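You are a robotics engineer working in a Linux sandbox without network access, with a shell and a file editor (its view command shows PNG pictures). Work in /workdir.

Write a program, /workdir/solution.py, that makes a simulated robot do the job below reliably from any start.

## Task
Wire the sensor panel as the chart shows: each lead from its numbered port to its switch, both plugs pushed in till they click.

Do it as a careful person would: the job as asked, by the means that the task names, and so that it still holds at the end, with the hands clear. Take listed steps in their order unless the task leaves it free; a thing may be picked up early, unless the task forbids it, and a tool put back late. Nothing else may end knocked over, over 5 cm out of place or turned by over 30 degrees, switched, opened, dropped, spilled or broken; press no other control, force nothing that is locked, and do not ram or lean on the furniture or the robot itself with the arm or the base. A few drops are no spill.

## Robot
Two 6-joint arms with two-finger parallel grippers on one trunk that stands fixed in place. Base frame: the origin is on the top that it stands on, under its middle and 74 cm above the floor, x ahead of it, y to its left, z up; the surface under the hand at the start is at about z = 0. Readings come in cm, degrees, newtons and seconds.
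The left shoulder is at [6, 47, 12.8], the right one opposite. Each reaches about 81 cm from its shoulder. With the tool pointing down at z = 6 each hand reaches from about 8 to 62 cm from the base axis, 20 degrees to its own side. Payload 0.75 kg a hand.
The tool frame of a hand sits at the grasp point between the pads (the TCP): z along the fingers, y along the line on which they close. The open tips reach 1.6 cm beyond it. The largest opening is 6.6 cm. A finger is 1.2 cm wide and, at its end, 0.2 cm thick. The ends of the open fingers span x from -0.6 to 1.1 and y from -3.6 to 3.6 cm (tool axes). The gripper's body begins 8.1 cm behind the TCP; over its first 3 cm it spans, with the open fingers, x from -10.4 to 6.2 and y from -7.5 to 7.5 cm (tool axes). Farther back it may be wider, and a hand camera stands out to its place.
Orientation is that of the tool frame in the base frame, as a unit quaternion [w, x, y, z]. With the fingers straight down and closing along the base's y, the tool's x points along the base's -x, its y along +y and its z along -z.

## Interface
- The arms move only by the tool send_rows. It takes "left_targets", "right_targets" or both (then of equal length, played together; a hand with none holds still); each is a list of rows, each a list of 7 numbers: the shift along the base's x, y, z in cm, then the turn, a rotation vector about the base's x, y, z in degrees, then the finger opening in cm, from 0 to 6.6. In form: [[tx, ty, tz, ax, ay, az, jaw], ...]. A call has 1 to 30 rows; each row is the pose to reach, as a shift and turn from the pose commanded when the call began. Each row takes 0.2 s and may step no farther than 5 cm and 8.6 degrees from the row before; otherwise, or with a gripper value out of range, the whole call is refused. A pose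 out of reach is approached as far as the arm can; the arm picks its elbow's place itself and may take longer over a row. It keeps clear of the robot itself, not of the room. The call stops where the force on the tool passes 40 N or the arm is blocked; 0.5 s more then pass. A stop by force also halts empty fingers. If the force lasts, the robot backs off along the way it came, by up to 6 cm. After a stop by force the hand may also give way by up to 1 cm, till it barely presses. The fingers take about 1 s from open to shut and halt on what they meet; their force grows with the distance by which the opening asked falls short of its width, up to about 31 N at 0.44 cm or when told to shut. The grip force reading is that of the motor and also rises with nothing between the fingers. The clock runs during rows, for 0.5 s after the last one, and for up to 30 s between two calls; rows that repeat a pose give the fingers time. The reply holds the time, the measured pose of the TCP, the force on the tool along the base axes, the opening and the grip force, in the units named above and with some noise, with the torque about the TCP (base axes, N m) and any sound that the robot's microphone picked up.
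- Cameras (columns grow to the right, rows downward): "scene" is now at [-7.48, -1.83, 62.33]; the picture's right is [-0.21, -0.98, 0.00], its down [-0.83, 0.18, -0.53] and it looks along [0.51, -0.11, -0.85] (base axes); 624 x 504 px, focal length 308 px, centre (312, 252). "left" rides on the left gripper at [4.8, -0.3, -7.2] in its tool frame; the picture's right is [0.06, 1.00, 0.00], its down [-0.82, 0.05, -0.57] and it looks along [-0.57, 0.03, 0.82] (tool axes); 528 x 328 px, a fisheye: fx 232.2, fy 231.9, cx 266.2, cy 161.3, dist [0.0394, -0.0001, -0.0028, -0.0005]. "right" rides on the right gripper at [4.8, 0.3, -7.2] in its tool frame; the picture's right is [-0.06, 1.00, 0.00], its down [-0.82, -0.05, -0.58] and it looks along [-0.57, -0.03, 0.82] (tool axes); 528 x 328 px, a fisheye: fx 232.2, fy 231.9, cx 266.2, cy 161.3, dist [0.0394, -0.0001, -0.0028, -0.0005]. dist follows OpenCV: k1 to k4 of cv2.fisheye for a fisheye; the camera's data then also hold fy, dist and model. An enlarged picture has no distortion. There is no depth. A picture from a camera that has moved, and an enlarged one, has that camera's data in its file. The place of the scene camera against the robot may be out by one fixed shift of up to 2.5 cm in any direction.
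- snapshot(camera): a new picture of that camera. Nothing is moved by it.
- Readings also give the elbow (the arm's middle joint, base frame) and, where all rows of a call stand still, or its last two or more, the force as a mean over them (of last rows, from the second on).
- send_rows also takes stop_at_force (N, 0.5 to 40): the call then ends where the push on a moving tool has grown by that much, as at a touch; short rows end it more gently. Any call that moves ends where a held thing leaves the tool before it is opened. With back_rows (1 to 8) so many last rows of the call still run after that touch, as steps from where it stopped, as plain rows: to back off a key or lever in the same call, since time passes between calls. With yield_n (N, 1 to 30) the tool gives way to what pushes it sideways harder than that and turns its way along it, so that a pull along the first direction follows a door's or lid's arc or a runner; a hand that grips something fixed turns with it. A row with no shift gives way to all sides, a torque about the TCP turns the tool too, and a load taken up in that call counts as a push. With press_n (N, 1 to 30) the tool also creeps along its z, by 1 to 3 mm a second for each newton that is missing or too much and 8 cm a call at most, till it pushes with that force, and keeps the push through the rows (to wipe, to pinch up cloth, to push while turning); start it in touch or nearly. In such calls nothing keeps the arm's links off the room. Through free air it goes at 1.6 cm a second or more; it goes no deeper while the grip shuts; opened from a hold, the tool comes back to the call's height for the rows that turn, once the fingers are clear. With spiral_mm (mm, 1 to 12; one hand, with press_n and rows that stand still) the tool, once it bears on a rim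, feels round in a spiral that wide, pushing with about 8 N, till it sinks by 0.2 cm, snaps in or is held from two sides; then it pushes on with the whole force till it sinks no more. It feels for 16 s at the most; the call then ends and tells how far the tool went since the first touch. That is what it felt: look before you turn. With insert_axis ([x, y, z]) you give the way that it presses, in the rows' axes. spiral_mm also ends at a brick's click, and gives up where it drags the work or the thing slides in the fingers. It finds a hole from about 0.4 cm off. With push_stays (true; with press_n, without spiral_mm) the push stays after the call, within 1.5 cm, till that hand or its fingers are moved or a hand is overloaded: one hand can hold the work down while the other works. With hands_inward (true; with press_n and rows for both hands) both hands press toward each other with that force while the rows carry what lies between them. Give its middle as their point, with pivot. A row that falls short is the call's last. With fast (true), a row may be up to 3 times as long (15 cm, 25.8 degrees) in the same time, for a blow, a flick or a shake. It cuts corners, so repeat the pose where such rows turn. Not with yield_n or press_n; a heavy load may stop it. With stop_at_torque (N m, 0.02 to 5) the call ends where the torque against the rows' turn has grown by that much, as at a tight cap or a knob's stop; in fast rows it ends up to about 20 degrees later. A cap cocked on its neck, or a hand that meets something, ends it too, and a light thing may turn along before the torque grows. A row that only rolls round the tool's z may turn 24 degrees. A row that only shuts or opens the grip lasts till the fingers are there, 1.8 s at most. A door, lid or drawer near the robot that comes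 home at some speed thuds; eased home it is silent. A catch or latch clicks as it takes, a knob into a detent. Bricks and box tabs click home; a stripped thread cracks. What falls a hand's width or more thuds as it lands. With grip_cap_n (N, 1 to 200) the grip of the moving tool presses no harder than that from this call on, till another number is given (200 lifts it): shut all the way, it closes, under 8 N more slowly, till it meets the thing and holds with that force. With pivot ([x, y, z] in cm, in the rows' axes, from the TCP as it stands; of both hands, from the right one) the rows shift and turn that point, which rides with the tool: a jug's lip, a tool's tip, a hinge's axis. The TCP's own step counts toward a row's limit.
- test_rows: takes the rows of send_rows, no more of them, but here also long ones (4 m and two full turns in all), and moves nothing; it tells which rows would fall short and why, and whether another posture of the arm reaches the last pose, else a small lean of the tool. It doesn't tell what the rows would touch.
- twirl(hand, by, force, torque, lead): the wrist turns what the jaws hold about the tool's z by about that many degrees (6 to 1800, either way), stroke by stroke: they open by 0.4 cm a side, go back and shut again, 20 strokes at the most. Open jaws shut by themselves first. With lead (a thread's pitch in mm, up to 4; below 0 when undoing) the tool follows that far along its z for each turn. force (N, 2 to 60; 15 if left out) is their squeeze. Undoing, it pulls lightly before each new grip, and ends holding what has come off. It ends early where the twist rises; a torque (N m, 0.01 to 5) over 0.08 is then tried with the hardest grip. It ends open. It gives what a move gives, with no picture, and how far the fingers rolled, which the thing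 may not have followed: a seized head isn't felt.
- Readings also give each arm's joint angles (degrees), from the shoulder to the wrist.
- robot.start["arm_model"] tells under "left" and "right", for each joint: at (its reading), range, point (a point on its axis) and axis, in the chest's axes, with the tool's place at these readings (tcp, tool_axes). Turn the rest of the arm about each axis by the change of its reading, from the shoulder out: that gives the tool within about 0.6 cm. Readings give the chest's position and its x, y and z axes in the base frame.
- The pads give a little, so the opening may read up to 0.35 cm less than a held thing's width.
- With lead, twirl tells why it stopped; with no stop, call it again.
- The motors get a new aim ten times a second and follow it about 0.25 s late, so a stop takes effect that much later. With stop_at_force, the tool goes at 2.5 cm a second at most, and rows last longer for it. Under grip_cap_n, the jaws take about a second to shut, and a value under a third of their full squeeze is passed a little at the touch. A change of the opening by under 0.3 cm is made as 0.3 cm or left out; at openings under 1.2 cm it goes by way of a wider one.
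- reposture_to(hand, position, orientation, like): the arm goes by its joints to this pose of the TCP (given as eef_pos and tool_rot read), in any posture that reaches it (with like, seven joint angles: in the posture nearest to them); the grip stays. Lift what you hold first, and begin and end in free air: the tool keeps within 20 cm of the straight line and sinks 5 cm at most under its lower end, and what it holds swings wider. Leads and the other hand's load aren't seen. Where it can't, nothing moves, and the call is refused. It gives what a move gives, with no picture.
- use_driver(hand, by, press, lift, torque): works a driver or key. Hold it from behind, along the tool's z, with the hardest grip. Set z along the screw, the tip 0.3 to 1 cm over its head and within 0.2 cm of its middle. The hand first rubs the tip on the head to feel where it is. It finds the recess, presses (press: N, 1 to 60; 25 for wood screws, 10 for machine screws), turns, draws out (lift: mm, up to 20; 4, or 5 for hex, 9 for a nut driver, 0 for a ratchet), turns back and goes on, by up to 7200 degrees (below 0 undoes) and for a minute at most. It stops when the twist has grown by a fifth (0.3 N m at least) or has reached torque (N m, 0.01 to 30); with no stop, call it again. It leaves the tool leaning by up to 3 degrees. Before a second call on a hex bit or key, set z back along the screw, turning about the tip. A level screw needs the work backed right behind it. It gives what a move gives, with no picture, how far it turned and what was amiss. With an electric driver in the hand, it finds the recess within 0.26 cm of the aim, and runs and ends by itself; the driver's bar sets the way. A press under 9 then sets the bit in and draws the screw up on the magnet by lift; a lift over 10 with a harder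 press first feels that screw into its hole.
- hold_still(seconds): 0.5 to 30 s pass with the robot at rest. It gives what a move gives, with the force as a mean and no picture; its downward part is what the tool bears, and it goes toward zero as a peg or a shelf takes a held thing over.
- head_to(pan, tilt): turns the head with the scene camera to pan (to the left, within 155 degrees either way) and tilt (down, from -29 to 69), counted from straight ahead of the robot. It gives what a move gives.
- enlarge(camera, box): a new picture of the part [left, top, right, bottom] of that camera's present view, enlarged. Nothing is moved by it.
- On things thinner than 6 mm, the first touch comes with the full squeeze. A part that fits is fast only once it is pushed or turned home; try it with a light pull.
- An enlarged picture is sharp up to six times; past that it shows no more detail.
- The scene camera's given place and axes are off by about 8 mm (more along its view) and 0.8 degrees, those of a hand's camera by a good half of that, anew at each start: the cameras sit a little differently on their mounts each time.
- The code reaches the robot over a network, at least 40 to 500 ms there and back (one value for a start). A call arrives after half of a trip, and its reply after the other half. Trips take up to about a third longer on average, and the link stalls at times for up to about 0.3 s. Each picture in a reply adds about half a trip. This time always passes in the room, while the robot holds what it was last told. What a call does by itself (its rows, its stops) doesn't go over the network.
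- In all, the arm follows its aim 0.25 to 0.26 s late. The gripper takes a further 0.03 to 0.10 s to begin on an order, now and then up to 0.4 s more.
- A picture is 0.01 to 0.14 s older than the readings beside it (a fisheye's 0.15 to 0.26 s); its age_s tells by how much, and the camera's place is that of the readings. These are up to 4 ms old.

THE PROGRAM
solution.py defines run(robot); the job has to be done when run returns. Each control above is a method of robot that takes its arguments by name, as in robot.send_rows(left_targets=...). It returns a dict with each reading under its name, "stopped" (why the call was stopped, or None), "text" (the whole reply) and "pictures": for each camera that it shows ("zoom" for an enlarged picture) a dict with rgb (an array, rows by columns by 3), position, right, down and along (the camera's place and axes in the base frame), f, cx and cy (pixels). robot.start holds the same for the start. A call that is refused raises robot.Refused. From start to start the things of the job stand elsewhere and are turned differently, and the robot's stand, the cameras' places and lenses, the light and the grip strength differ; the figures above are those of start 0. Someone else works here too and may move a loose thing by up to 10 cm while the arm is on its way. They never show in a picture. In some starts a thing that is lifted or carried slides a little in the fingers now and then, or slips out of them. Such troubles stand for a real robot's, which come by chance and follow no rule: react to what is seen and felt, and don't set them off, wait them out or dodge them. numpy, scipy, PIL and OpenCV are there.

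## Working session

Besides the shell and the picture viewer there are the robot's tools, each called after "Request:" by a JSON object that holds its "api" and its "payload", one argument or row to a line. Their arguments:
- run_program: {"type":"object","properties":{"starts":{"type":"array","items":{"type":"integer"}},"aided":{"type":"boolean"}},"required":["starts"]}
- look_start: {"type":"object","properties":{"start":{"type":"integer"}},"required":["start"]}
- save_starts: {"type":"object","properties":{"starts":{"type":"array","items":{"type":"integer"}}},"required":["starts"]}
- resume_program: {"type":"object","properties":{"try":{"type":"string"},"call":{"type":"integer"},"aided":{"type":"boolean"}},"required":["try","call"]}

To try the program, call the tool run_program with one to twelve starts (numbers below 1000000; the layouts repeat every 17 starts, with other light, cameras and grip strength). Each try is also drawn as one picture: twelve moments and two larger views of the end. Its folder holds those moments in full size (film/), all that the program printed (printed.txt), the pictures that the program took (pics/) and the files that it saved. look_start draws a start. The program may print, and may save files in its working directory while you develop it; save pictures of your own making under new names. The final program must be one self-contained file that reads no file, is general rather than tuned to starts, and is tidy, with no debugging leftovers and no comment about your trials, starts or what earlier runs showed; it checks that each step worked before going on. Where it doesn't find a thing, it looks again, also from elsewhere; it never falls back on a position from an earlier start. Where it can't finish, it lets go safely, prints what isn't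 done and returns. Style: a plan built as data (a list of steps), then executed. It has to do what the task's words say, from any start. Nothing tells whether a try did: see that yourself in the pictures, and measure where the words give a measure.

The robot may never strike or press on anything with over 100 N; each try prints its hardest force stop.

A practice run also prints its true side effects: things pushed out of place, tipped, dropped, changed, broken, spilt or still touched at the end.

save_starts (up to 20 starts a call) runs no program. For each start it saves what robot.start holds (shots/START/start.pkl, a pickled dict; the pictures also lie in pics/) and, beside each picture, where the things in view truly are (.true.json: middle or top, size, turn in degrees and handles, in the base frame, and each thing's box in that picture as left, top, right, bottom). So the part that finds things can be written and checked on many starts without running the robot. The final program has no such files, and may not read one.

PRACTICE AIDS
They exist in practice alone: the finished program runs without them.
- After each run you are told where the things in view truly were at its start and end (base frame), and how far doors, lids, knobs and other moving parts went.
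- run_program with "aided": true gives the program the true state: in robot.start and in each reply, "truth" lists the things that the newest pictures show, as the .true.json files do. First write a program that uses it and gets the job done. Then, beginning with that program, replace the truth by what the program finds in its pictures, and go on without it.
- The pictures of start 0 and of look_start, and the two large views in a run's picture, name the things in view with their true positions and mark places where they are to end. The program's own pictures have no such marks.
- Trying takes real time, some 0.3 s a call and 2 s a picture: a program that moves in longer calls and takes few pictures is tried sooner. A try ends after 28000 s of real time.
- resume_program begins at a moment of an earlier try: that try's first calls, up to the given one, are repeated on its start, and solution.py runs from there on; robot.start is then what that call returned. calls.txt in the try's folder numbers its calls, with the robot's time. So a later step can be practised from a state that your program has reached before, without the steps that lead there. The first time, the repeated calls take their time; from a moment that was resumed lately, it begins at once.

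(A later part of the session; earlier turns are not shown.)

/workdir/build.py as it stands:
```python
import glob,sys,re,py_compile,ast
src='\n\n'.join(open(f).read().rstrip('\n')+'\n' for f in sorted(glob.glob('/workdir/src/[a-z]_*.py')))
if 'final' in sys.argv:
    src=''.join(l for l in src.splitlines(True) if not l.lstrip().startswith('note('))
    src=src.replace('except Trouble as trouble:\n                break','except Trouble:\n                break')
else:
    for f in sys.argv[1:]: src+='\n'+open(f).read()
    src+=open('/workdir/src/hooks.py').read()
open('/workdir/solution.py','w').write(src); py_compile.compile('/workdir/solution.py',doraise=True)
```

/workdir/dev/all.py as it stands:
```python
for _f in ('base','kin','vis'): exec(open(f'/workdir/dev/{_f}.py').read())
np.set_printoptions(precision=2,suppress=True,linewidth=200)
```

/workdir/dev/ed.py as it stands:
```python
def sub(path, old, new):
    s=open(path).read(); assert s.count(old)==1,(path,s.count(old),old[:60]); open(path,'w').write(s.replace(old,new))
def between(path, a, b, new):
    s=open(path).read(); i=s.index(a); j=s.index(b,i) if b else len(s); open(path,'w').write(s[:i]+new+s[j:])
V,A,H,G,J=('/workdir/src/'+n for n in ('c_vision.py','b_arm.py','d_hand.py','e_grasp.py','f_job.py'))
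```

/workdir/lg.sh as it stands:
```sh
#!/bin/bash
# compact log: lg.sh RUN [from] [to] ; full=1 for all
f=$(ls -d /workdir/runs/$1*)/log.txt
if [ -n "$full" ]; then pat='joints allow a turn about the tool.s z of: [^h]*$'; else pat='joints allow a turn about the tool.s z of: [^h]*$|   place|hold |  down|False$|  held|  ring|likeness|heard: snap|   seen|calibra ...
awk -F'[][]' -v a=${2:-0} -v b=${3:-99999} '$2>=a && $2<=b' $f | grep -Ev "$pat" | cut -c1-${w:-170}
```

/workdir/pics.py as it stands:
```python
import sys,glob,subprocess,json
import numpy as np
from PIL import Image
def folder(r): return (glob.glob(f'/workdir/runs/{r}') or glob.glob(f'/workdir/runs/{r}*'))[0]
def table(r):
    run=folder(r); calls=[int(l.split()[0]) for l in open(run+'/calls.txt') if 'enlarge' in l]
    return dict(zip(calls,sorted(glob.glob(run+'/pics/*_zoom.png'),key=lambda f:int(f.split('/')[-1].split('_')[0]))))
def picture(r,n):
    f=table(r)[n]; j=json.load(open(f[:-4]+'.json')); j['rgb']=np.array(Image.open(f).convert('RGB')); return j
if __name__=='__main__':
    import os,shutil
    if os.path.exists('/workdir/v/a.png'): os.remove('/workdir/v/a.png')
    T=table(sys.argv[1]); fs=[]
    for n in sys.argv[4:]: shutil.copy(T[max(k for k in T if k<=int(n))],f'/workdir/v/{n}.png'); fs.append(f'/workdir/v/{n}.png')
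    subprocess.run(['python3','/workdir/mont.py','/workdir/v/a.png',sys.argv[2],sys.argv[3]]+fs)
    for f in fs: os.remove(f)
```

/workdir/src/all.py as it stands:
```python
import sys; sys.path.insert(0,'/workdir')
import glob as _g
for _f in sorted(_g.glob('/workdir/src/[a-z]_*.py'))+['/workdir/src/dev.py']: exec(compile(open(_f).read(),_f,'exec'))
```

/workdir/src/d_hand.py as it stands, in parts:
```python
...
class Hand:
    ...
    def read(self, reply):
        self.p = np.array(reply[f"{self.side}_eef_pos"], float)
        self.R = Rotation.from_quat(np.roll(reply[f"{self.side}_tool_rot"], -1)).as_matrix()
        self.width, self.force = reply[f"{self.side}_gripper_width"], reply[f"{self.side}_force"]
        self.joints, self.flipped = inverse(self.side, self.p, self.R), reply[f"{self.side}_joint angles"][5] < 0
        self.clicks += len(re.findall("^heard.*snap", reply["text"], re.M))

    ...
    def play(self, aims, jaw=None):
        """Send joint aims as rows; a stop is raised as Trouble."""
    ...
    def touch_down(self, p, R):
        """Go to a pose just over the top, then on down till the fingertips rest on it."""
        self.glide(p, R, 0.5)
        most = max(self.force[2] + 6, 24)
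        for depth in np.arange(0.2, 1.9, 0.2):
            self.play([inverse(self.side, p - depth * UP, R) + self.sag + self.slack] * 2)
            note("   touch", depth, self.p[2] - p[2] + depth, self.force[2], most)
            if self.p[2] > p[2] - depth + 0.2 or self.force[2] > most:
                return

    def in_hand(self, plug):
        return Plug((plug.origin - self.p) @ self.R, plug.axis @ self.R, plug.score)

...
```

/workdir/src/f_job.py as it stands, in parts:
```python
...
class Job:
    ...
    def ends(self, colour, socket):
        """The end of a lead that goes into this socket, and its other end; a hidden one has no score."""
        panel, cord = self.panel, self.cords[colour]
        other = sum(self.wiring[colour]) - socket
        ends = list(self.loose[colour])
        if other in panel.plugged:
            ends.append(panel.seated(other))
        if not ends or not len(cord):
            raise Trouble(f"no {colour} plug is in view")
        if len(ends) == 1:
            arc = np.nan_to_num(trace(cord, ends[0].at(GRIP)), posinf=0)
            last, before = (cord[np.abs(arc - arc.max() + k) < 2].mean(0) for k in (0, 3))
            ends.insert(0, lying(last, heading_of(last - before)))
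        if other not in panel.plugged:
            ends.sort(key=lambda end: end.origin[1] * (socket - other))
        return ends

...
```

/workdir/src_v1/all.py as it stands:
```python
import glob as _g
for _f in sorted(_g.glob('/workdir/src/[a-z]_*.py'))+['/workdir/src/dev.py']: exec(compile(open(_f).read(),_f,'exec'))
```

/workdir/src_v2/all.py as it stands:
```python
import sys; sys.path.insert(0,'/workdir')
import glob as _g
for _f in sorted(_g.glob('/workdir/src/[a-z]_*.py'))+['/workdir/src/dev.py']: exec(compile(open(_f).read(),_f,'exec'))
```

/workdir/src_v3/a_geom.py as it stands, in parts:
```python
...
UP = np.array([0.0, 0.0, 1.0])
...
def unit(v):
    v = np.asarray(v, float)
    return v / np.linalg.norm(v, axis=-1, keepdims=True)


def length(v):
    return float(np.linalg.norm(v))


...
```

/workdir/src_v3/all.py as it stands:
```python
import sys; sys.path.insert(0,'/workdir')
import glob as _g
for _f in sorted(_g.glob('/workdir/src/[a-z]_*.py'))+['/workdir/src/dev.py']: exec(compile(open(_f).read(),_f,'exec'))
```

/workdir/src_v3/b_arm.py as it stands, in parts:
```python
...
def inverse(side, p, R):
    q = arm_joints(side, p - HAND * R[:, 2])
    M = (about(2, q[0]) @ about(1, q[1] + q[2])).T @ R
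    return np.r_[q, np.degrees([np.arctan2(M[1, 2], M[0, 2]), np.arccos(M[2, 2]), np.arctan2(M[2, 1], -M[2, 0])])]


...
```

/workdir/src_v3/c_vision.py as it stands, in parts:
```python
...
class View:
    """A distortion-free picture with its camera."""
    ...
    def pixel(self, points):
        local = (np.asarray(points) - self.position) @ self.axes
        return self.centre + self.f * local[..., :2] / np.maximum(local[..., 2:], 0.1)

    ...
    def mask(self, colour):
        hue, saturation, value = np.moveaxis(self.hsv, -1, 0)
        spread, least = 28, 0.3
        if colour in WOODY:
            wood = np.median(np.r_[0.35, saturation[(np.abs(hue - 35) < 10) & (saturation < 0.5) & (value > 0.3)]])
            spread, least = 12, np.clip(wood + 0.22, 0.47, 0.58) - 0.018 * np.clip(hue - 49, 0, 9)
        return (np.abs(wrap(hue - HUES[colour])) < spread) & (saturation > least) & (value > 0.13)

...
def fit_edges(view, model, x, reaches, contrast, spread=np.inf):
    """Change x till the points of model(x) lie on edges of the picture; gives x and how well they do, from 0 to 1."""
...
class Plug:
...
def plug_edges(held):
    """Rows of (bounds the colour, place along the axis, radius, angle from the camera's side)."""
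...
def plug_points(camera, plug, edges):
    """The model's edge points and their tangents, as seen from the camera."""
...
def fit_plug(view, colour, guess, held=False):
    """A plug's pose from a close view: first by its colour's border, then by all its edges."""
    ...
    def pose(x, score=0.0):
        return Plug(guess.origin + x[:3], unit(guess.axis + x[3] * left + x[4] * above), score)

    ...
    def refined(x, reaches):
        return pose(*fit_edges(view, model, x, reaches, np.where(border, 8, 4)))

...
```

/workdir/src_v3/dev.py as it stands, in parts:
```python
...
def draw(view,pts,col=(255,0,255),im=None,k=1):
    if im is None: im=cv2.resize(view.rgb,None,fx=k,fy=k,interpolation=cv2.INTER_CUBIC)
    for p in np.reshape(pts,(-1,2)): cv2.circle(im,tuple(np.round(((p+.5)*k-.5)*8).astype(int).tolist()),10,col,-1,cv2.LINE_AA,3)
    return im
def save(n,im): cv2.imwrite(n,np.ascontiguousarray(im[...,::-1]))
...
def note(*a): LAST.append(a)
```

View /workdir/v/a.png

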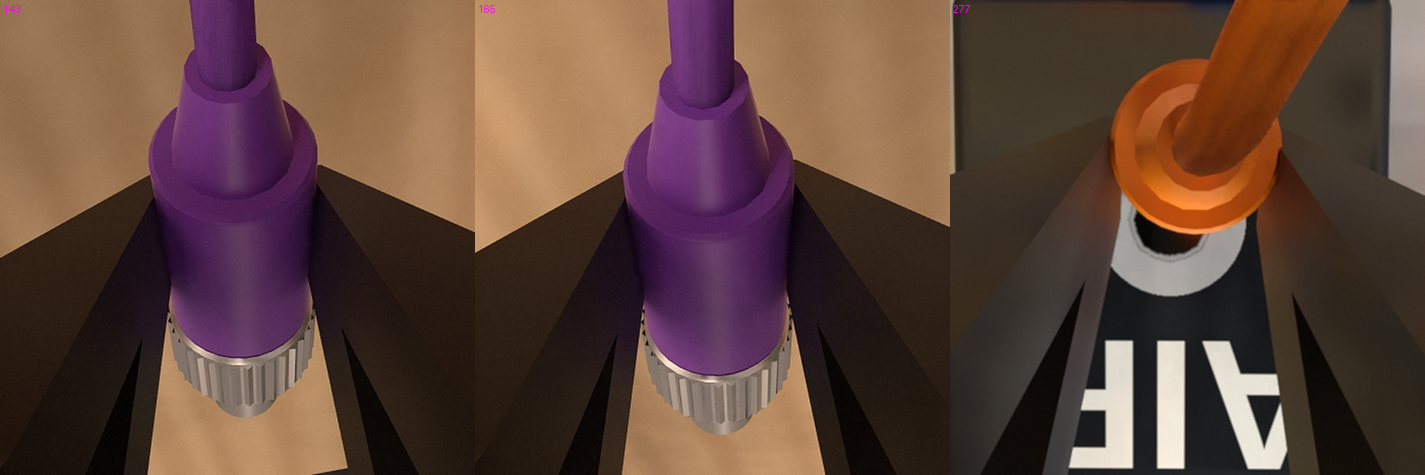

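```bash
cd /workdir && sed -n 110,235p src/c_vision.py; grep calibrate runs/032_start15/log.txt
```

```text
    points = np.r_[edge + [0, width / 2, 0], edge - [0, width / 2, 0]]
    grey = view.smooth.max(-1)
    dark, light = np.percentile(grey, [4, 70])
    distance = distance_field(grey < dark + 0.45 * (light - dark))

    def model(x):
        return p + (points - x) @ R.T, np.r_[along, along] @ R.T

    shift = np.zeros(3)
    for pixels in (20, 5, 1):
        shift = least_squares(lambda x: np.r_[distance(view.pixel(model(x)[0])), x], shift, loss="cauchy", f_scale=pixels).x
    return fit_edges(view, model, shift, (3, 2), 8)


# ---------------------------------------------------------------- plugs

# Along a plug, from the joint of its coloured body and its metal collar.
RADIUS, BODY, CONE, COLLAR, TIP, GRIP = 0.7, 2.43, 0.965, 1.12, 2.22, -1.3
OUTLINE = 999


@dataclass
class Plug:
    origin: np.ndarray
    axis: np.ndarray
    score: float = 0.0

    def at(self, s):
        return self.origin + np.multiply.outer(s, self.axis)


def plug_edges(held):
    """Rows of (bounds the colour, place along the axis, radius, angle from the camera's side)."""
    span = np.linspace
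    near, far = span(-60, 60, 13), np.r_[span(95, 122, 5), span(-122, -95, 5)]
    side = np.r_[span(-2.35, -2.05, 4), span(-0.25, -0.1, 2)] if held else span(-2.35, -0.15, 12)
    t = span(0.35, 0.9, 6)
    cone = -BODY - t * CONE, 0.508 - 0.178 * t
    parts = [(1, side, RADIUS, OUTLINE), (1, side, RADIUS, -OUTLINE), (1, *cone, OUTLINE), (1, *cone, -OUTLINE),
             (1, 0, 0.687, span(-70, 70, 21)), (1, 0.068 - BODY, RADIUS, far),
             (1, -BODY - CONE, 0.33, np.r_[span(100, 118, 3), span(-118, -100, 3)]),
             (0, 0.068 - BODY, RADIUS, near), (0, -BODY, 0.665, near), (0, -BODY, 0.508, near),
             (0, -BODY - CONE, 0.33, near[::2]), (0, 0.994, 0.74, near), (0, 2.1, 0.383, span(-55, 55, 9))]
    return np.vstack([np.column_stack(np.broadcast_arrays(*part)) for part in parts])


def plug_points(camera, plug, edges):
    """The model's edge points and their tangents, as seen from the camera."""
    _, s, radius, angle = edges.T
    toward = camera - plug.origin
    toward = toward - (toward @ plug.axis) * plug.axis
    limb = np.abs(angle) == OUTLINE
    a = np.where(limb, np.sign(angle) * np.arccos(np.minimum(radius / length(toward), 1)), np.radians(angle))
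    out = np.outer(np.cos(a), unit(toward)) + np.outer(np.sin(a), np.cross(plug.axis, unit(toward)))
    return plug.at(s) + radius[:, None] * out, np.where(limb[:, None], plug.axis, np.cross(plug.axis, out))


def fit_plug(view, colour, guess, held=False):
    """A plug's pose from a close view: first by its colour's border, then by all its edges."""
    edges = plug_edges(held)
    border = edges[:, 0] > 0
    mask, saturation = view.mask(colour), view.hsv[..., 1]
    if colour in WOODY and mask.any():
        mask &= saturation > 0.8 * np.median(saturation[mask])
    distance = distance_field(mask)
    left, above = across(guess.axis)

    def pose(x, score=0.0):
        return Plug(guess.origin + x[:3], unit(guess.axis + x[3] * left + x[4] * above), score)

    def model(x):
        return plug_points(view.position, pose(x), edges)

    def off_border(x):
        uv = view.pixel(model(x)[0][border])
        return np.r_[distance(uv) * view.inside(uv), x[4] / np.radians(10), 0.3 * x[:3]]

    def refined(x, reaches):
        return pose(*fit_edges(view, model, x, reaches, np.where(border, 8, 4)))

    coarse = np.zeros(5)
    for cm in (0.3, 0.08, 0):
        coarse = least_squares(off_border, coarse, loss="cauchy", f_scale=max(cm * view.scale(guess.origin), 1),
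                               x_scale=[1, 1, 1, 0.3, 0.3], max_nfev=25).x
    fits = [refined(coarse + [0, 0, 0, 0, tilt], (3, 2, 2)) for tilt in np.radians([0, -2, 2, -4, 4])]
    fits += [refined(start, (10, 6, 3, 2, 2)) for start in (coarse, np.zeros(5))]
    return max(fits, key=lambda plug: plug.score)


def crossed(view, colour, plug, back):
    """Whether another lead lies over a plug between its tip and a place along it."""
    top = plug.at(np.arange(back, TIP - 0.1, 0.1)) + 0.35 * across(plug.axis)[1]
    return sample(view.other_colours(colour), view.pixel(top)).sum() > 2.5


def lying_plugs(view, colour, allowed, height=RADIUS):
    """Plugs of a colour that lie level where allowed(points) holds, best first."""
    mask = view.mask(colour)
    thick = depth_in(mask)
    v, u = np.nonzero(thick > 1)
    seeds = view.hit(np.c_[u, v], height * UP)
    seeds = seeds[(thick[v, u] > 0.36 * view.scale(seeds)) & (view.scale(seeds) > 0) & allowed(seeds)]
    if not len(seeds):
        return []
    seeds = seeds[np.unique(np.round(seeds[:, :2] / 0.3), axis=0, return_index=True)[1]]
    seeds = seeds[::len(seeds) // 400 + 1]
    paint = cv2.GaussianBlur(mask.astype(np.float32), (0, 0), 0.6)
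    metal = np.clip((0.45 - view.hsv[..., 1]) / 0.3, 0, 1).astype(np.float32) * (1 - paint)
    # Probes: along the axis, beside it, toward the camera, weight of colour, weight of metal.
    probes = np.array([(s, side, 0, 1, 0) for s in (-2.3, -1.8, -1.3, -0.8, -0.3) for side in (-0.48, 0, 0.48)]
                      + [(s, side, 0, -1, 0) for s in (-3.2, -2.2, -1.2, -0.2) for side in (-0.98, 0.98)]
                      + [(s, 0, 0, 1, 0) for s in (-2.8, -3.2, -3.7, -4.2)]
                      + [(s, side, 0.6, -1.5, 0.7) for s in (0.25, 0.8) for side in (-0.4, 0, 0.4)]
                      + [(1.6, 0, 0.35, -2, 0.5), (-0.2, 0, 0.7, 2, 0)])

    def score(middles, headings):
        axis = level(headings)
        side = unit(np.cross(axis, view.position - middles))
        points = (middles[:, None] + (probes[:, :1] - GRIP) * axis[:, None] + probes[:, 1:2] * side[:, None]
                  + probes[:, 2:3] * np.cross(side, axis)[:, None])
        uv = view.pixel(points)
        total = sample(paint, uv) @ probes[:, 3] + sample(metal, uv) @ probes[:, 4]
        return total / np.maximum(probes[:, 3:], 0).sum() * view.inside(uv[:, 7])

    headings = np.arange(-180, 180, 15.0)
    scores = score(np.repeat(seeds, len(headings), 0), np.tile(headings, len(seeds))).reshape(len(seeds), -1)
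[0] == calibrate 0
[3] calibrate left [ 0.52  0.02 -1.48] 0.87
[4] calibrate right [ 0.78 -0.25 -1.1 ] 0.68
```

```bash
cd /workdir && grep -h "   held" runs/02[4-7]*/log.txt runs/03[12]*/log.txt | awk '{s=$(NF-2); b=int(s*20)/20; h[b]++} END{for(k in h) print k,h[k]}' | sort -n | tr '\n' ';'; echo; cat > /tmp/t3.py <<'EOF'
exec(open('/workdir/src/all.py').read())
import pics,time
ims=[]
lens=dict(position=None)
for n in (143,165,187):
    pic=pics.picture('032_start15',n); v=View(pic)
    # tool frame unknown: work in camera frame from a coarse guess
    best=[]
    m=v.mask('purple'); 
    rng=np.random.default_rng(0)
    ray=v.ray(np.array([265.,380])); 
    for k in range(12):
        o=v.position+ray*(11+rng.normal()*0.5); ax=unit(ray+v.axes[:,1]*np.tan(np.radians(22+rng.normal()*5)))
        f=fit_plug(v,'purple',Plug(o,ax),held=True)
        best.append((round(f.score,2),round(length(f.origin-v.position),2),round(np.degrees(np.arccos(f.axis@unit(f.origin-v.position))),1),f))
    best.sort(key=lambda b:-b[0]); print([b[:3] for b in best])
    ims.append(draw(v,v.pixel(plug_points(v.position,best[0][3],plug_edges(True))[0]),(0,255,0)))
save('v/a.png',np.hstack(ims))
EOF
python3 /tmp/t3.py | sed 's/np.float64//g'
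```

```text
0.1 1;0.2 3;0.25 7;0.3 10;0.35 7;0.4 5;0.45 4;0.5 1;0.55 14;0.6 72;0.65 243;0.7 485;0.75 581;0.8 353;0.85 34;
[(0.41, 11.82, (31.1)), (0.4, 11.83, (31.2)), (0.4, 11.82, (31.1)), (0.4, 11.8, (31.0)), (0.4, 11.39, (28.1)), (0.39, 11.4, (28.1)), (0.39, 11.4, (28.1)), (0.39, 11.82, (31.1)), (0.39, 11.39, (28.1)), (0.38, 11.89, (31.6)), (0.38, 11.89, (31.6)), (0.38, 11.89, (31.6))]
[(0.42, 11.6, (30.3)), (0.41, 11.6, (30.3)), (0.4, 11.64, (30.5)), (0.4, 11.79, (30.9)), (0.39, 11.52, (29.0)), (0.39, 11.78, (30.8)), (0.38, 11.8, (30.9)), (0.38, 11.82, (31.0)), (0.37, 11.23, (24.1)), (0.36, 11.27, (25.0)), (0.33, 11.37, (23.6)), (0.33, 11.88, (30.4))]
[(0.71, 11.49, (28.7)), (0.71, 11.49, (28.7)), (0.7, 11.49, (28.7)), (0.65, 11.54, (28.9)), (0.54, 11.57, (28.9)), (0.54, 11.57, (28.9)), (0.52, 11.58, (28.9)), (0.5, 11.58, (28.9)), (0.5, 11.58, (28.9)), (0.48, 11.59, (28.9)), (0.47, 11.59, (28.9)), (0.38, 11.72, (29.3))]
```

View /workdir/v/a.png

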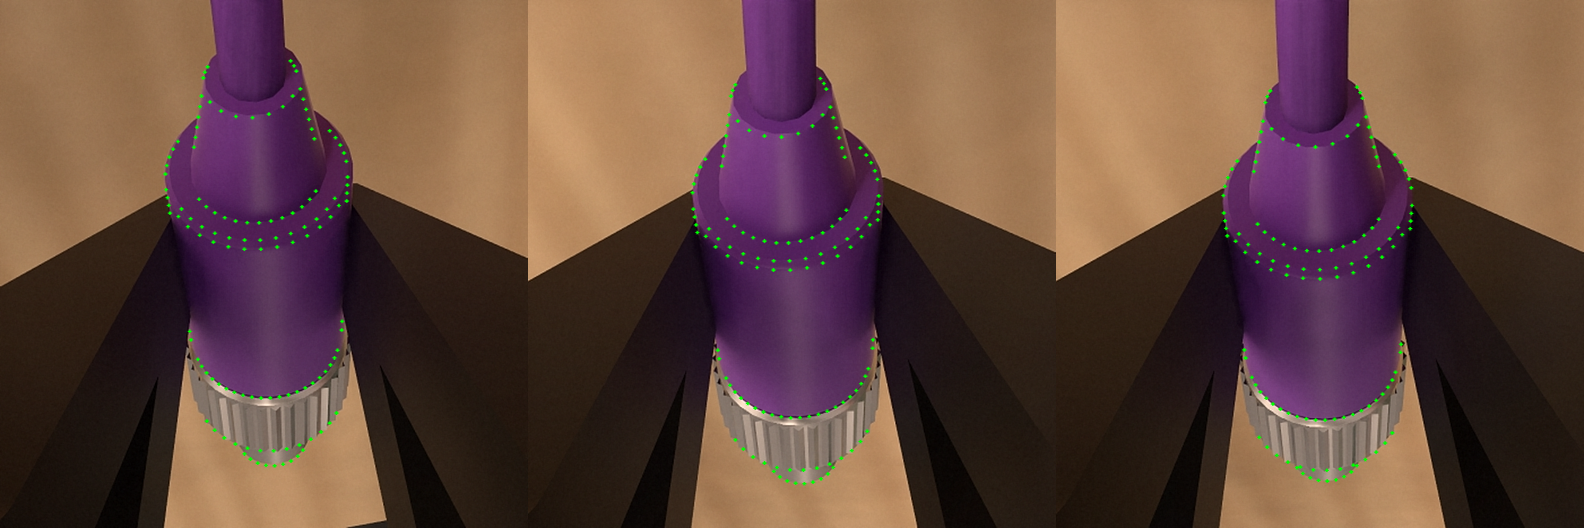

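```bash
cd /workdir && cat > /tmp/e4.py <<'EOF'
exec(open('dev/ed.py').read())
sub(V, '''    def refined(x, reaches):
        return pose(*fit_edges(view, model, x, reaches, np.where(border, 8, 4)))
''', '''    def refined(x, reaches):
        return fit_edges(view, model, x, reaches, np.where(border, 8, 4))
''')
sub(V, '''    return max(fits, key=lambda plug: plug.score)
''', '''    x, score = max(fits, key=lambda fit: fit[1])
    if score < 0.6:
        ray = unit(guess.origin - view.position)
        fits += [refined(x + np.r_[depth * ray, 0, tilt], (5, 3, 2, 2)) for depth in (-0.3, -0.15, 0, 0.15, 0.3) for tilt in np.radians([-3, -1, 1, 3])]
    return pose(*max(fits, key=lambda fit: fit[1]))
''')
EOF
cp src/c_vision.py /tmp/c_vision_bak.py; python3 /tmp/e4.py; time python3 /tmp/t3.py | sed 's/np.float64//g'
```

```text
[(0.69, 11.55, (30.3)), (0.69, 11.55, (30.3)), (0.69, 11.55, (30.3)), (0.68, 11.55, (30.3)), (0.68, 11.55, (30.3)), (0.68, 11.55, (30.3)), (0.68, 11.55, (30.3)), (0.68, 11.55, (30.3)), (0.68, 11.55, (30.3)), (0.68, 11.55, (30.3)), (0.68, 11.57, (30.3)), (0.68, 11.55, (30.3))]
[(0.7, 11.36, (29.8)), (0.7, 11.42, (30.0)), (0.7, 11.41, (29.9)), (0.69, 11.4, (29.9)), (0.68, 11.4, (29.9)), (0.68, 11.4, (29.9)), (0.68, 11.4, (29.9)), (0.68, 11.44, (30.0)), (0.68, 11.4, (29.9)), (0.68, 11.4, (29.9)), (0.4, 11.31, (26.1)), (0.39, 11.22, (27.4))]
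[(0.71, 11.49, (28.7)), (0.71, 11.49, (28.7)), (0.71, 11.49, (28.7)), (0.71, 11.49, (28.7)), (0.71, 11.49, (28.7)), (0.71, 11.49, (28.7)), (0.71, 11.49, (28.7)), (0.71, 11.49, (28.7)), (0.71, 11.49, (28.7)), (0.7, 11.49, (28.7)), (0.7, 11.49, (28.7)), (0.65, 11.54, (28.9))]
real	0m6.745s
user	0m6.792s
sys	0m0.100s
```

```bash
cd /workdir && cat > /tmp/e5.py <<'EOF'
exec(open('dev/ed.py').read())
between(H, '        most = max(self.force[2] + 6, 24)', '    def in_hand(', '''        least_lag, least_force = self.p[2] - p[2], self.force[2]
        for depth in np.arange(0.2, 2.1, 0.2):
            self.play([inverse(self.side, p - depth * UP, R) + self.sag + self.slack] * 2)
            lag, force = self.p[2] - p[2] + depth, self.force[2]
            note("   touch", depth, lag, force)
            if lag > least_lag + 0.5 or force > least_force + 10 or (lag > least_lag + 0.15 and force > least_force + 5):
                return
            least_lag, least_force = min(lag, least_lag), min(force, least_force)

''')
sub(J, "last, before = (cord[np.abs(arc - arc.max() + k) < 2].mean(0) for k in (0, 3))", "last, before = (cord[np.argsort(np.abs(arc - arc.max() + k))[:8]].mean(0) for k in (0, 3))")
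EOF
python3 /tmp/e5.py; grep -h -A1 -E "touch 0.2" runs/02[4-7]*/log.txt | grep -c . ; cat runs/02[67]*/log.txt | grep -E "touch|shut 0" | awk '/touch/{printf "%s/%s/%s ", $3,$4,$5; next}{print $3}' | head -30; python3 build.py
```

```text
65
0.2/0.04/2.7 0.4/0.11/3.3 0.6/0.03/3.2 0.8/0.11/6.4 1.0/0.31/9.8 0.33
0.2/0.21/3.4 0.33
0.2/-0.02/2.1 0.4/0.03/3.3 0.6/0.02/4.9 0.8/0.21/13.9 0.33
0.2/0.29/8.0 0.3
0.2/0.11/3.4 0.4/0.31/7.6 0.3
0.2/0.62/18.8 0.32
0.2/0.8/15.2 0.31
0.2/0.12/1.7 0.4/0.04/2.2 0.6/0.03/2.0 0.8/0.21/6.1 0.27
0.2/0.06/2.7 0.4/0.06/3.4 0.6/0.07/6.4 0.8/0.27/10.5 0.26
0.2/0.03/3.6 0.4/0.09/3.2 0.6/0.15/4.6 0.8/0.34/10.2 0.29
0.2/0.38/8.0 0.33
0.2/0.14/3.3 0.4/0.32/13.1 0.32
0.2/0.05/5.9 0.4/0.25/16.8 0.2/0.11/3.0 0.4/0.2/9.7 0.6/0.4/17.8 0.32
0.2/0.09/3.8 0.4/0.24/8.1 0.3
0.2/0.18/3.2 0.4/0.17/3.7 0.6/0.05/3.4 0.8/0.09/3.6 1.0/0.13/6.6 1.2/0.33/9.9 0.32
0.2/0.07/2.4 0.4/0.0/2.7 0.6/0.05/1.9 0.8/-0.02/2.7 1.0/0.06/2.5 1.2/0.13/3.8 1.4/0.33/7.0 0.3
0.2/0.7/14.1 0.36
0.2/0.14/2.9 0.4/0.08/1.7 0.6/0.01/1.7 0.8/0.13/3.2 1.0/0.19/4.3 1.2/0.39/7.5 0.32
0.2/0.09/2.4 0.4/0.08/2.4 0.6/0.14/2.4 0.8/0.3/6.4 0.32
0.2/0.03/2.4 0.4/0.19/9.8 0.6/0.39/18.6 0.32
0.2/0.1/3.2 0.4/0.1/2.5 0.6/0.1/3.4 0.8/0.16/7.0 1.0/0.36/12.4 0.36
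```

```bash
cd /workdir && python3 - <<'EOF'
exec(open('dev/ed.py').read())
sub(H, "if lag > least_lag + 0.5 or force > least_force + 10 or (lag > least_lag + 0.15 and force > least_force + 5):", "if lag > min(least_lag + 0.45, 0.8) or force > 22 or (lag > least_lag + 0.15 and force > least_force + 4):")
EOF
python3 build.py
```

```text
(no output)
```

Request:
{"api": "run_program", "payload": {
  "starts": [17,19,20,21,23,24,26,29],
  "aided": true
}}

```text
start 17: the program ran to its end; ended at 690 s after 450 calls; force stops 0; side effects: none; picture: runs/033_start17/film.png
truly, at the start (base frame, cm): orange lead middle [31.7, 1.1, 0.4]; orange plug middle [31.0, 25.5, 0.7], turned 3.0 degrees; orange plug middle [31.8, -23.3, 0.7], turned 173.0 degrees; green lead middle [33.5, -15.9, 0.4]; green plug middle [35.5, 8.3, 0.7], turned 167.0 degrees; green plug middle [33.7, -40.3, 0.7], turned 1.0 degrees; yellow lead middle [11.3, -6.5, 0.3]; yellow plug middle [14.0, 17.8, 0.7], turned -3.0 degrees; yellow plug middle [8.3, -30.9, 0.7], turned 170.0 degrees; purple lead middle [25.6, -20.5, 0.3]; purple plug middle [27.1, 3.9, 0.7], turned 0.0 degrees; purple plug middle [23.8, -45.0, 0.7], turned 173.0 degrees; blue lead middle [19.4, -1.1, 0.3]; blue plug middle [20.3, 23.4, 0.7], turned 175.0 degrees; blue plug middle [18.8, -25.6, 0.7], turned 2.0 degrees; wiring chart middle [57.8, -16.1, 17.3], turned -93.0 degrees
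truly, at the end (base frame, cm): orange lead middle [24.9, 1.6, 3.0]; orange plug middle [37.8, 7.0, 5.0], turned -92.0 degrees; orange plug middle [37.8, -1.5, 5.0], turned 109.0 degrees; green lead middle [25.9, -15.6, 2.3]; green plug middle [37.8, -4.9, 5.0], turned 81.0 degrees; green plug middle [37.8, -27.0, 5.0], turned 91.0 degrees; yellow lead middle [25.7, 3.9, 4.1]; yellow plug middle [37.8, 15.0, 5.0], turned -87.0 degrees; yellow plug middle [37.8, -8.3, 5.0], turned -93.0 degrees; purple lead middle [26.6, -29.1, 2.7]; purple plug middle [37.8, -42.0, 5.0], turned -87.0 degrees; purple plug middle [37.8, -15.1, 5.0], turned 90.0 degrees; blue lead middle [25.3, -27.2, 2.5]; blue plug middle [37.8, -18.5, 5.0], turned -91.0 degrees; blue plug middle [37.8, -34.5, 5.0], turned 95.0 degrees
All leads are plugged in as the chart shows.

start 19: the program ran to its end; ended at 863 s after 586 calls; force stops 0; side effects: none; picture: runs/033_start19/film.png
truly, at the start (base frame, cm): orange lead middle [26.6, 5.9, 0.5]; orange plug middle [32.0, 29.5, 0.7], turned -5.0 degrees; orange plug middle [14.4, -14.1, 1.1], turned 118.0 degrees; green lead middle [33.6, -15.2, 0.3]; green plug middle [32.7, 9.2, 0.7], turned 179.0 degrees; green plug middle [34.8, -39.7, 0.7], turned 6.0 degrees; yellow lead middle [14.9, -1.7, 0.3]; yellow plug middle [19.0, 22.5, 0.7], turned -6.0 degrees; yellow plug middle [10.6, -25.8, 0.7], turned 166.0 degrees; purple lead middle [23.7, -5.1, 0.4]; purple plug middle [23.9, 19.3, 0.7], turned 3.0 degrees; purple plug middle [24.6, -29.5, 0.7], turned -177.0 degrees; blue lead middle [24.2, -19.2, 0.3]; blue plug middle [19.2, 4.7, 0.7], turned -171.0 degrees; blue plug middle [29.4, -43.2, 0.7], turned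 14.0 degrees; wiring chart middle [60.3, -8.0, 17.3], turned -80.0 degrees
truly, at the end (base frame, cm): orange lead middle [25.1, 2.1, 2.8]; orange plug middle [37.8, -1.5, 5.0], turned 80.0 degrees; orange plug middle [37.8, 7.0, 5.0], turned 89.0 degrees; green lead middle [25.9, -15.4, 2.3]; green plug middle [37.8, -27.0, 5.0], turned 88.0 degrees; green plug middle [37.8, -4.9, 5.0], turned 90.0 degrees; yellow lead middle [25.8, 4.0, 3.1]; yellow plug middle [37.8, 15.0, 5.0], turned 86.0 degrees; yellow plug middle [37.8, -8.3, 5.0], turned -90.0 degrees; purple lead middle [26.5, -28.9, 3.1]; purple plug middle [37.8, -15.1, 5.0], turned -90.0 degrees; purple plug middle [37.7, -42.0, 5.0], turned -91.0 degrees; blue lead middle [25.2, -26.3, 2.8]; blue plug middle [37.8, -34.5, 5.0], turned -92.0 degrees; blue plug middle [37.8, -18.5, 5.1], turned 83.0 degrees
All leads are plugged in as the chart shows.

start 20: the program ran to its end; ended at 807 s after 480 calls; force stops 0; side effects: none; picture: runs/033_start20/film.png
truly, at the start (base frame, cm): orange lead middle [29.3, 13.3, 0.5]; orange plug middle [27.5, 37.3, 0.7], turned 175.0 degrees; orange plug middle [37.8, -9.3, 0.7], turned 27.0 degrees; green lead middle [34.6, 4.9, 0.3]; green plug middle [37.8, 29.1, 0.7], turned 7.0 degrees; green plug middle [27.7, -18.5, 0.7], turned 157.0 degrees; yellow lead middle [12.9, 3.9, 0.3]; yellow plug middle [13.8, 28.4, 0.7], turned 1.0 degrees; yellow plug middle [11.8, -20.5, 0.7], turned 174.0 degrees; purple lead middle [27.7, -11.1, 0.7]; purple plug middle [27.4, 11.1, 1.2], turned -23.0 degrees; purple plug middle [37.4, -33.0, 0.7], turned -159.0 degrees; blue lead middle [23.7, 8.6, 0.3]; blue plug middle [20.9,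 32.7, 0.7], turned 19.0 degrees; blue plug middle [21.2, -15.6, 0.7], turned 165.0 degrees; wiring chart middle [57.6, 5.1, 17.3], turned -88.0 degrees
truly, at the end (base frame, cm): orange lead middle [25.1, 12.6, 2.7]; orange plug middle [37.8, 17.0, 5.0], turned 90.0 degrees; orange plug middle [37.8, 8.5, 5.0], turned 90.0 degrees; green lead middle [26.1, -7.1, 2.6]; green plug middle [37.8, 5.1, 5.0], turned 96.0 degrees; green plug middle [37.8, -17.0, 5.0], turned -104.0 degrees; yellow lead middle [25.8, 14.2, 3.4]; yellow plug middle [37.8, 25.0, 5.0], turned -94.0 degrees; yellow plug middle [37.8, 1.7, 5.0], turned -89.0 degrees; purple lead middle [26.8, -18.3, 2.3]; purple plug middle [37.8, -32.0, 5.0], turned -90.0 degrees; purple plug middle [37.8, -5.1, 5.0], turned -88.0 degrees; blue lead middle [25.1, -16.2, 4.0]; blue plug middle [37.8, -8.5, 5.0], turned -92.0 degrees; blue plug middle [37.8, -24.5, 5.0], turned -95.0 degrees
plug_in: another lead lies across the blue plug
All leads are plugged in as the chart shows.

start 21: the program ran to its end; ended at 802 s after 573 calls; force stops 0; side effects: none; picture: runs/033_start21/film.png
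truly, at the start (base frame, cm): orange lead middle [40.6, 2.3, 0.3]; orange plug middle [40.0, 26.8, 0.7], turned 3.0 degrees; orange plug middle [41.1, -22.2, 0.7], turned 178.0 degrees; green lead middle [39.9, -11.1, 0.4]; green plug middle [43.2, 13.2, 0.7], turned 173.0 degrees; green plug middle [37.1, -35.4, 0.7], turned 0.0 degrees; yellow lead middle [23.3, 9.8, 0.3]; yellow plug middle [24.1, 34.3, 0.7], turned 2.0 degrees; yellow plug middle [22.4, -14.7, 0.7], turned 175.0 degrees; purple lead middle [31.0, -4.3, 0.3]; purple plug middle [33.0, 20.1, 0.7], turned -1.0 degrees; purple plug middle [28.8, -28.7, 0.7], turned 172.0 degrees; blue lead middle [21.4, 0.9, 0.3]; blue plug middle [22.7, 25.3, 0.7], turned 174.0 degrees; blue plug middle [20.3, -23.6, 0.7], turned 1.0 degrees; wiring chart middle [67.4, -7.3, 17.3], turned -89.0 degrees
truly, at the end (base frame, cm): orange lead middle [30.2, 12.0, 2.5]; orange plug middle [42.8, 17.0, 5.0], turned 84.0 degrees; orange plug middle [42.8, 8.5, 5.0], turned -90.0 degrees; green lead middle [30.8, -6.2, 2.3]; green plug middle [42.8, 5.1, 5.0], turned -89.0 degrees; green plug middle [42.8, -17.0, 5.0], turned 92.0 degrees; yellow lead middle [30.8, 14.0, 2.8]; yellow plug middle [42.7, 25.0, 5.0], turned -87.0 degrees; yellow plug middle [42.8, 1.7, 5.0], turned -90.0 degrees; purple lead middle [31.7, -18.8, 2.6]; purple plug middle [42.8, -5.1, 5.0], turned -87.0 degrees; purple plug middle [42.8, -32.0, 5.0], turned 98.0 degrees; blue lead middle [30.2, -16.3, 2.5]; blue plug middle [42.8, -8.5, 5.0], turned -90.0 degrees; blue plug middle [42.8, -24.5, 4.9], turned 94.0 degrees
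plug_in: another lead lies across the purple plug
plug_in: another lead lies across the purple plug
plug_in: another lead lies across the purple plug
All leads are plugged in as the chart shows.

start 23: the program ran to its end; ended at 3762 s after 2402 calls; force stops 0; side effects: none; picture: runs/033_start23/film.png
truly, at the start (base frame, cm): orange lead middle [28.6, 17.6, 0.4]; orange plug middle [33.1, 41.7, 0.7], turned -7.0 degrees; orange plug middle [22.8, -6.2, 0.8], turned 167.0 degrees; green lead middle [34.5, 1.6, 0.3]; green plug middle [33.7, 26.1, 0.7], turned 179.0 degrees; green plug middle [35.7, -22.9, 0.7], turned 6.0 degrees; yellow lead middle [12.4, 11.5, 0.3]; yellow plug middle [14.1, 36.0, 0.7], turned -1.0 degrees; yellow plug middle [10.5, -12.9, 0.7], turned 172.0 degrees; purple lead middle [25.5, 8.2, 0.3]; purple plug middle [26.1, 32.4, 0.7], turned -1.0 degrees; purple plug middle [26.3, -16.2, 0.7], turned 174.0 degrees; blue lead middle [16.1, 3.9, 0.3]; blue plug middle [18.7, 28.3, 0.7], turned 171.0 degrees; blue plug middle [13.8, -20.5, 0.7], turned -2.0 degrees; wiring chart middle [59.7, 13.1, 17.3], turned -100.0 degrees
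truly, at the end (base frame, cm): orange lead middle [24.8, 22.6, 2.5]; orange plug middle [37.8, 27.0, 5.0], turned -94.0 degrees; orange plug middle [37.3, 18.4, 4.8], turned -93.0 degrees; green lead middle [25.9, 4.4, 2.2]; green plug middle [37.8, 15.1, 4.9], turned -82.0 degrees; green plug middle [37.8, -7.0, 5.0], turned -95.0 degrees; yellow lead middle [20.3, -1.4, 2.5]; yellow plug middle [37.5, 11.6, 5.0], turned -88.0 degrees; yellow plug middle [4.4, -5.7, 0.7], turned 82.0 degrees; purple lead middle [26.6, -8.6, 2.5]; purple plug middle [37.8, 4.9, 5.0], turned -90.0 degrees; purple plug middle [37.8, -22.0, 5.0], turned -92.0 degrees; blue lead middle [25.1, -7.0, 2.7]; blue plug middle [37.8, 1.5, 5.0], turned -89.0 degrees; blue plug middle [37.8, -14.5, 5.0], turned -90.0 degrees
close on the yellow plug alone
plug_in: the fingers didn't close on the yellow plug alone
plug_in: the fingers didn't close on the yellow plug alone
plug_in: the fingers didn't close on the yellow plug alone
plug_in: the fingers didn't close on the yellow plug alone
plug_in: the fingers didn't close on the yellow plug alone
plug_in: the fingers didn't close on the yellow plug alone
plug_in: the fingers didn't close on the orange plug alone
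plug_in: stopped in row 1 (left hand): the held thing left the tool; the commanded pose is now the measured one
plug_in: the fingers didn't close on the orange plug alone
plug_in: the fingers missed the orange cord
plug_in: the fingers didn't close on the orange plug alone
plug_in: the fingers didn't close on the orange plug alone
plug_in: the fingers didn't close on the orange plug alone
plug_in: the fingers missed the orange cord
plug_in: the fingers didn't close on the orange plug alone
plug_in: the fingers didn't close on the orange plug alone
plug_in: stopped in row 3 (left hand): the held thing left the tool; the commanded pose is now the measured one
plug_in: the fingers didn't close on the yellow plug alone
plug_in: the fingers didn't close on the yellow plug alone
plug_in: the fingers didn't close on the yellow plug alone
plug_in: the fingers didn't close on the yellow plug alone
plug_in: stopped in row 3 (left hand): the held thing left the tool; the commanded pose is now the measured one
plug_in: the fingers didn't close on the yellow plug alone
plug_in: the fingers didn't close on the yellow plug alone
plug_in: the fingers didn't close on the yellow plug alone
plug_in: the fingers didn't close on the yellow plug alone
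plug_in: the fingers didn't close on the orange plug alone
plug_in: the orange plug has slipped out
plug_in: the fingers missed the orange cord
plug_in: the fingers missed the orange cord
plug_in: the fingers missed the orange cord
plug_in: the orange lead can't be taken where it lies
plug_in: the orange lead can't be taken where it lies
plug_in: the fingers didn't close on the yellow plug alone
plug_in: stopped in row 3 (left hand): the held thing left the tool; the commanded pose is now the measured one
plug_in: the fingers didn't close on the yellow plug alone
plug_in: the fingers didn't close on the yellow plug alone
Not done: the orange lead isn't in socket 3 from the left.
Not done: the yellow lead isn't in socket 1 from the left.
Not done: the yellow lead isn't in socket 5 from the left.

start 24: the program ran to its end; ended at 769 s after 582 calls; force stops 1, the hardest at 40 N; side effects: none; picture: runs/033_start24/film.png
truly, at the start (base frame, cm): orange lead middle [23.4, -2.0, 0.3]; orange plug middle [23.3, 22.5, 0.7], turned 4.0 degrees; orange plug middle [23.3, -26.5, 0.7], turned 177.0 degrees; green lead middle [34.6, 5.6, 0.3]; green plug middle [34.0, 30.0, 0.7], turned 178.0 degrees; green plug middle [35.3, -18.9, 0.7], turned 5.0 degrees; yellow lead middle [12.5, -3.5, 0.3]; yellow plug middle [9.7, 20.9, 0.7], turned 10.0 degrees; yellow plug middle [15.0, -27.8, 0.7], turned -177.0 degrees; purple lead middle [36.9, -13.6, 0.3]; purple plug middle [37.3, 10.9, 0.7], turned 2.0 degrees; purple plug middle [36.3, -38.1, 0.7], turned 175.0 degrees; blue lead middle [19.7, -10.5, 0.3]; blue plug middle [18.4, 13.9, 0.7], turned -180.0 degrees; blue plug middle [21.3, -35.0, 0.7], turned 7.0 degrees; wiring chart middle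 [62.5, -3.0, 17.3], turned -82.0 degrees
truly, at the end (base frame, cm): orange lead middle [25.1, 8.4, 2.4]; orange plug middle [37.8, 12.0, 5.0], turned -89.0 degrees; orange plug middle [37.8, 3.5, 5.0], turned -88.0 degrees; green lead middle [25.9, -10.7, 2.4]; green plug middle [37.8, 0.1, 5.0], turned -90.0 degrees; green plug middle [37.8, -22.0, 5.0], turned -89.0 degrees; yellow lead middle [25.9, 9.0, 2.9]; yellow plug middle [37.8, 20.0, 5.0], turned -86.0 degrees; yellow plug middle [37.8, -3.3, 5.0], turned -90.0 degrees; purple lead middle [26.6, -23.6, 2.4]; purple plug middle [37.8, -10.1, 5.0], turned -88.0 degrees; purple plug middle [37.8, -37.0, 5.0], turned 89.0 degrees; blue lead middle [25.1, -21.7, 2.9]; blue plug middle [37.8, -13.5, 5.0], turned -90.0 degrees; blue plug middle [37.8, -29.5, 5.0], turned -91.0 degrees
plug_in: the fingers missed the purple cord
plug_in: the fingers missed the purple cord
plug_in: stopped in row 1 (right hand): the force on the tool passed its limit at 40 N (the readings are from after the stop); the commanded pose is now the measured one
plug_in: the pin or the socket can't be seen well
All leads are plugged in as the chart shows.

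start 26: the program ran to its end; ended at 730 s after 526 calls; force stops 0; side effects: none; picture: runs/033_start26/film.png
truly, at the start (base frame, cm): orange lead middle [17.4, 8.9, 0.3]; orange plug middle [14.9, 33.3, 0.7], turned 9.0 degrees; orange plug middle [19.6, -15.5, 0.7], turned -178.0 degrees; green lead middle [24.8, 6.5, 0.4]; green plug middle [21.0, 30.7, 0.7], turned -172.0 degrees; green plug middle [27.9, -17.8, 0.7], turned 11.0 degrees; yellow lead middle [10.5, 5.7, 0.3]; yellow plug middle [10.5, 30.2, 0.7], turned 3.0 degrees; yellow plug middle [10.3, -18.8, 0.7], turned 176.0 degrees; purple lead middle [25.5, -3.8, 0.3]; purple plug middle [20.6, 19.7, 0.7], turned 3.0 degrees; purple plug middle [31.5, -27.1, 0.7], turned -179.0 degrees; blue lead middle [17.6, -12.6, 0.3]; blue plug middle [14.2, 11.6, 0.7], turned -175.0 degrees; blue plug middle [21.2, -36.9, 0.7], turned 12.0 degrees; wiring chart middle [53.2, -1.0, 17.3], turned -94.0 degrees
truly, at the end (base frame, cm): orange lead middle [20.1, 14.1, 2.5]; orange plug middle [32.8, 17.0, 4.9], turned -80.0 degrees; orange plug middle [32.8, 8.5, 5.0], turned -90.0 degrees; green lead middle [20.8, -5.7, 2.5]; green plug middle [32.8, 5.1, 5.0], turned -83.0 degrees; green plug middle [32.8, -17.0, 4.9], turned -89.0 degrees; yellow lead middle [20.8, 14.0, 2.8]; yellow plug middle [32.7, 25.0, 5.0], turned -85.0 degrees; yellow plug middle [32.8, 1.7, 4.9], turned -96.0 degrees; purple lead middle [21.6, -18.6, 2.4]; purple plug middle [32.8, -32.0, 5.0], turned -88.0 degrees; purple plug middle [32.8, -5.1, 5.0], turned 92.0 degrees; blue lead middle [20.2, -16.3, 2.6]; blue plug middle [32.8, -24.5, 5.0], turned -86.0 degrees; blue plug middle [32.8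, -8.5, 5.0], turned 93.0 degrees
All leads are plugged in as the chart shows.

start 29: the program ran to its end; ended at 708 s after 469 calls; force stops 0; side effects: none; picture: runs/033_start29/film.png
truly, at the start (base frame, cm): orange lead middle [40.1, 12.2, 0.4]; orange plug middle [39.5, 36.4, 0.7], turned -5.0 degrees; orange plug middle [42.1, -12.0, 0.7], turned 175.0 degrees; green lead middle [39.6, 3.5, 0.3]; green plug middle [42.9, 27.6, 0.7], turned 167.0 degrees; green plug middle [38.2, -20.9, 0.7], turned -3.0 degrees; yellow lead middle [18.3, -4.6, 0.3]; yellow plug middle [19.3, 19.8, 0.7], turned 1.0 degrees; yellow plug middle [17.1, -29.1, 0.7], turned 174.0 degrees; purple lead middle [31.6, 10.9, 0.3]; purple plug middle [30.5, 35.4, 0.7], turned 6.0 degrees; purple plug middle [32.6, -13.6, 0.7], turned 179.0 degrees; blue lead middle [27.3, -12.4, 0.3]; blue plug middle [25.4, 12.0, 0.7], turned -179.0 degrees; blue plug middle [29.6, -36.8, 0.7], turned 8.0 degrees; wiring chart middle [66.3, -9.1, 17.3], turned -98.0 degrees
truly, at the end (base frame, cm): orange lead middle [29.9, 13.3, 2.4]; orange plug middle [42.8, 17.0, 5.0], turned -87.0 degrees; orange plug middle [42.8, 8.5, 5.1], turned -87.0 degrees; green lead middle [30.9, -5.6, 2.2]; green plug middle [42.8, 5.1, 5.0], turned -89.0 degrees; green plug middle [42.8, -17.0, 5.0], turned 91.0 degrees; yellow lead middle [31.0, 14.0, 2.8]; yellow plug middle [42.8, 25.0, 5.0], turned 89.0 degrees; yellow plug middle [42.8, 1.7, 5.0], turned 89.0 degrees; purple lead middle [31.8, -19.2, 2.6]; purple plug middle [42.8, -5.1, 5.0], turned -91.0 degrees; purple plug middle [42.8, -32.0, 4.9], turned -98.0 degrees; blue lead middle [30.1, -17.3, 2.9]; blue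 plug middle [42.8, -8.5, 5.0], turned -90.0 degrees; blue plug middle [42.8, -24.5, 5.0], turned 93.0 degrees
All leads are plugged in as the chart shows.
```

```bash
cd /workdir; ./lg.sh 033_start23 | grep -E "pick|\] tug|lay|insert|!!|\*\*|shut|seat.*\{" | cut -c1-115 | sed -n '1,200p' | awk 'NR>18 && NR<75'
```

```text
[189] tug green [33.8 15.2  0.7] 7 left 0 28 0 gap 4.7 to [26.84  4.98  2.64]
[201]    shut 0.0 [-0.07 -0.23  0.3 ]
[201] !! the fingers missed the green cord
[228] tug green [26.6 13.8  0.7] -158 left 0 28 0 gap 11.9 to [13.15 11.06  2.64]
[244]    shut 0.09 [-0.05  0.4  -0.19]
[244] !! the fingers missed the green cord
[270] tug green [21.71 10.11  0.7 ] -126 left 0 28 0 gap 16.8 to [17.09 -4.87  2.64]
[284]    shut 0.33 [ 0.12  0.01 -0.1 ]
[292] pick green left 0 28 0 0.6 gap 11.1
[301]    shut 0.0 [-0.22 -0.02  0.09]
[302] !! the fingers didn't close on the green plug alone
[309] pick green left 0 28 0 6.1 gap 10.7
[318]    shut 0.0 [-0.25 -0.07  0.14]
[319] !! the fingers didn't close on the green plug alone
[324] pick green right 0 28 0 0.0 gap 10.2
[333]    shut 1.29 [ 0.1  -0.27 -0.14]
[335] lay [27.27  6.04  1.52] 60
[347] pick orange left 0 28 0 0.0 gap 11.1
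[356]    shut 0.9 [-0.03 -0.03  0.06]
[357] !! the fingers didn't close on the orange plug alone
[363] pick orange left 0 28 0 1.5 gap 16.8
[372]    shut 1.23 [-0.04  0.06  0.1 ]
[374] insert orange 1 left 0
[400]    ** ['stopped in row 3 (left hand): the held thing left the tool; the commanded pose is now the measured on
[402] !! the orange plug has slipped out
[409] pick orange left 0 28 0 3.1 gap 14.7
[418]    shut 0.0 [0.19 0.13 0.18]
[419] !! the fingers didn't close on the orange plug alone
[438] tug orange [20.04  0.62  0.7 ] 122 right 0 28 0 gap 18.4 to [17.08  6.87  2.64]
[451]    shut 0.33 [ 0.38  0.08 -0.07]
[459] pick orange left 0 28 0 0.0 gap 18.4
[468]    shut 0.0 [-0.13 -0.02  0.31]
[469] !! the fingers didn't close on the orange plug alone
[474] pick orange left 0 28 0 7.0 gap 20.2
[483]    shut 1.2 [-0.1   0.08 -0.02]
[484]    ** ['stopped in row 3 (left hand): the held thing left the tool; the commanded pose is now the measured on
[484] !! stopped in row 3 (left hand): the held thing left the tool; the commanded pose is now the measured one
[492] pick orange left 0 28 0 9.3 gap 20.8
[498] !! another lead lies across the orange plug
[503] pick orange right 0 28 0 3.2 gap 20.8
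[509] !! another lead lies across the orange plug
[537] tug orange [32.11 27.43  0.7 ] 4 left 0 28 0 gap 6.5 to [22.84 26.99  2.64]
[549]    shut 0.0 [-0.15 -0.39  0.31]
[549] !! the fingers missed the orange cord
[556] pick orange left 0 28 0 14.6 gap 20.7
[565]    shut 0.0 [-0.32 -0.19  0.31]
[566] !! the fingers didn't close on the orange plug alone
[572] pick orange right 0 28 0 11.4 gap 21.3
[581]    shut 0.0 [-0.1   0.2   0.53]
[582] !! the fingers didn't close on the orange plug alone
[609] tug orange [28.32 27.68  0.7 ] 9 left 0 28 0 gap 10.3 to [16.84 26.98  2.64]
[621]    shut 0.0 [-0.16 -0.39  0.32]
[621] !! the fingers missed the orange cord
[646] tug orange [13.94 12.97  0.7 ] -100 left 0 28 0 gap 24.6 to [15.03 19.16  2.64]
[659]    shut 0.33 [ 0.62 -0.11  0.05]
[667] pick orange left 0 22 0 3.0 gap 22.1
```

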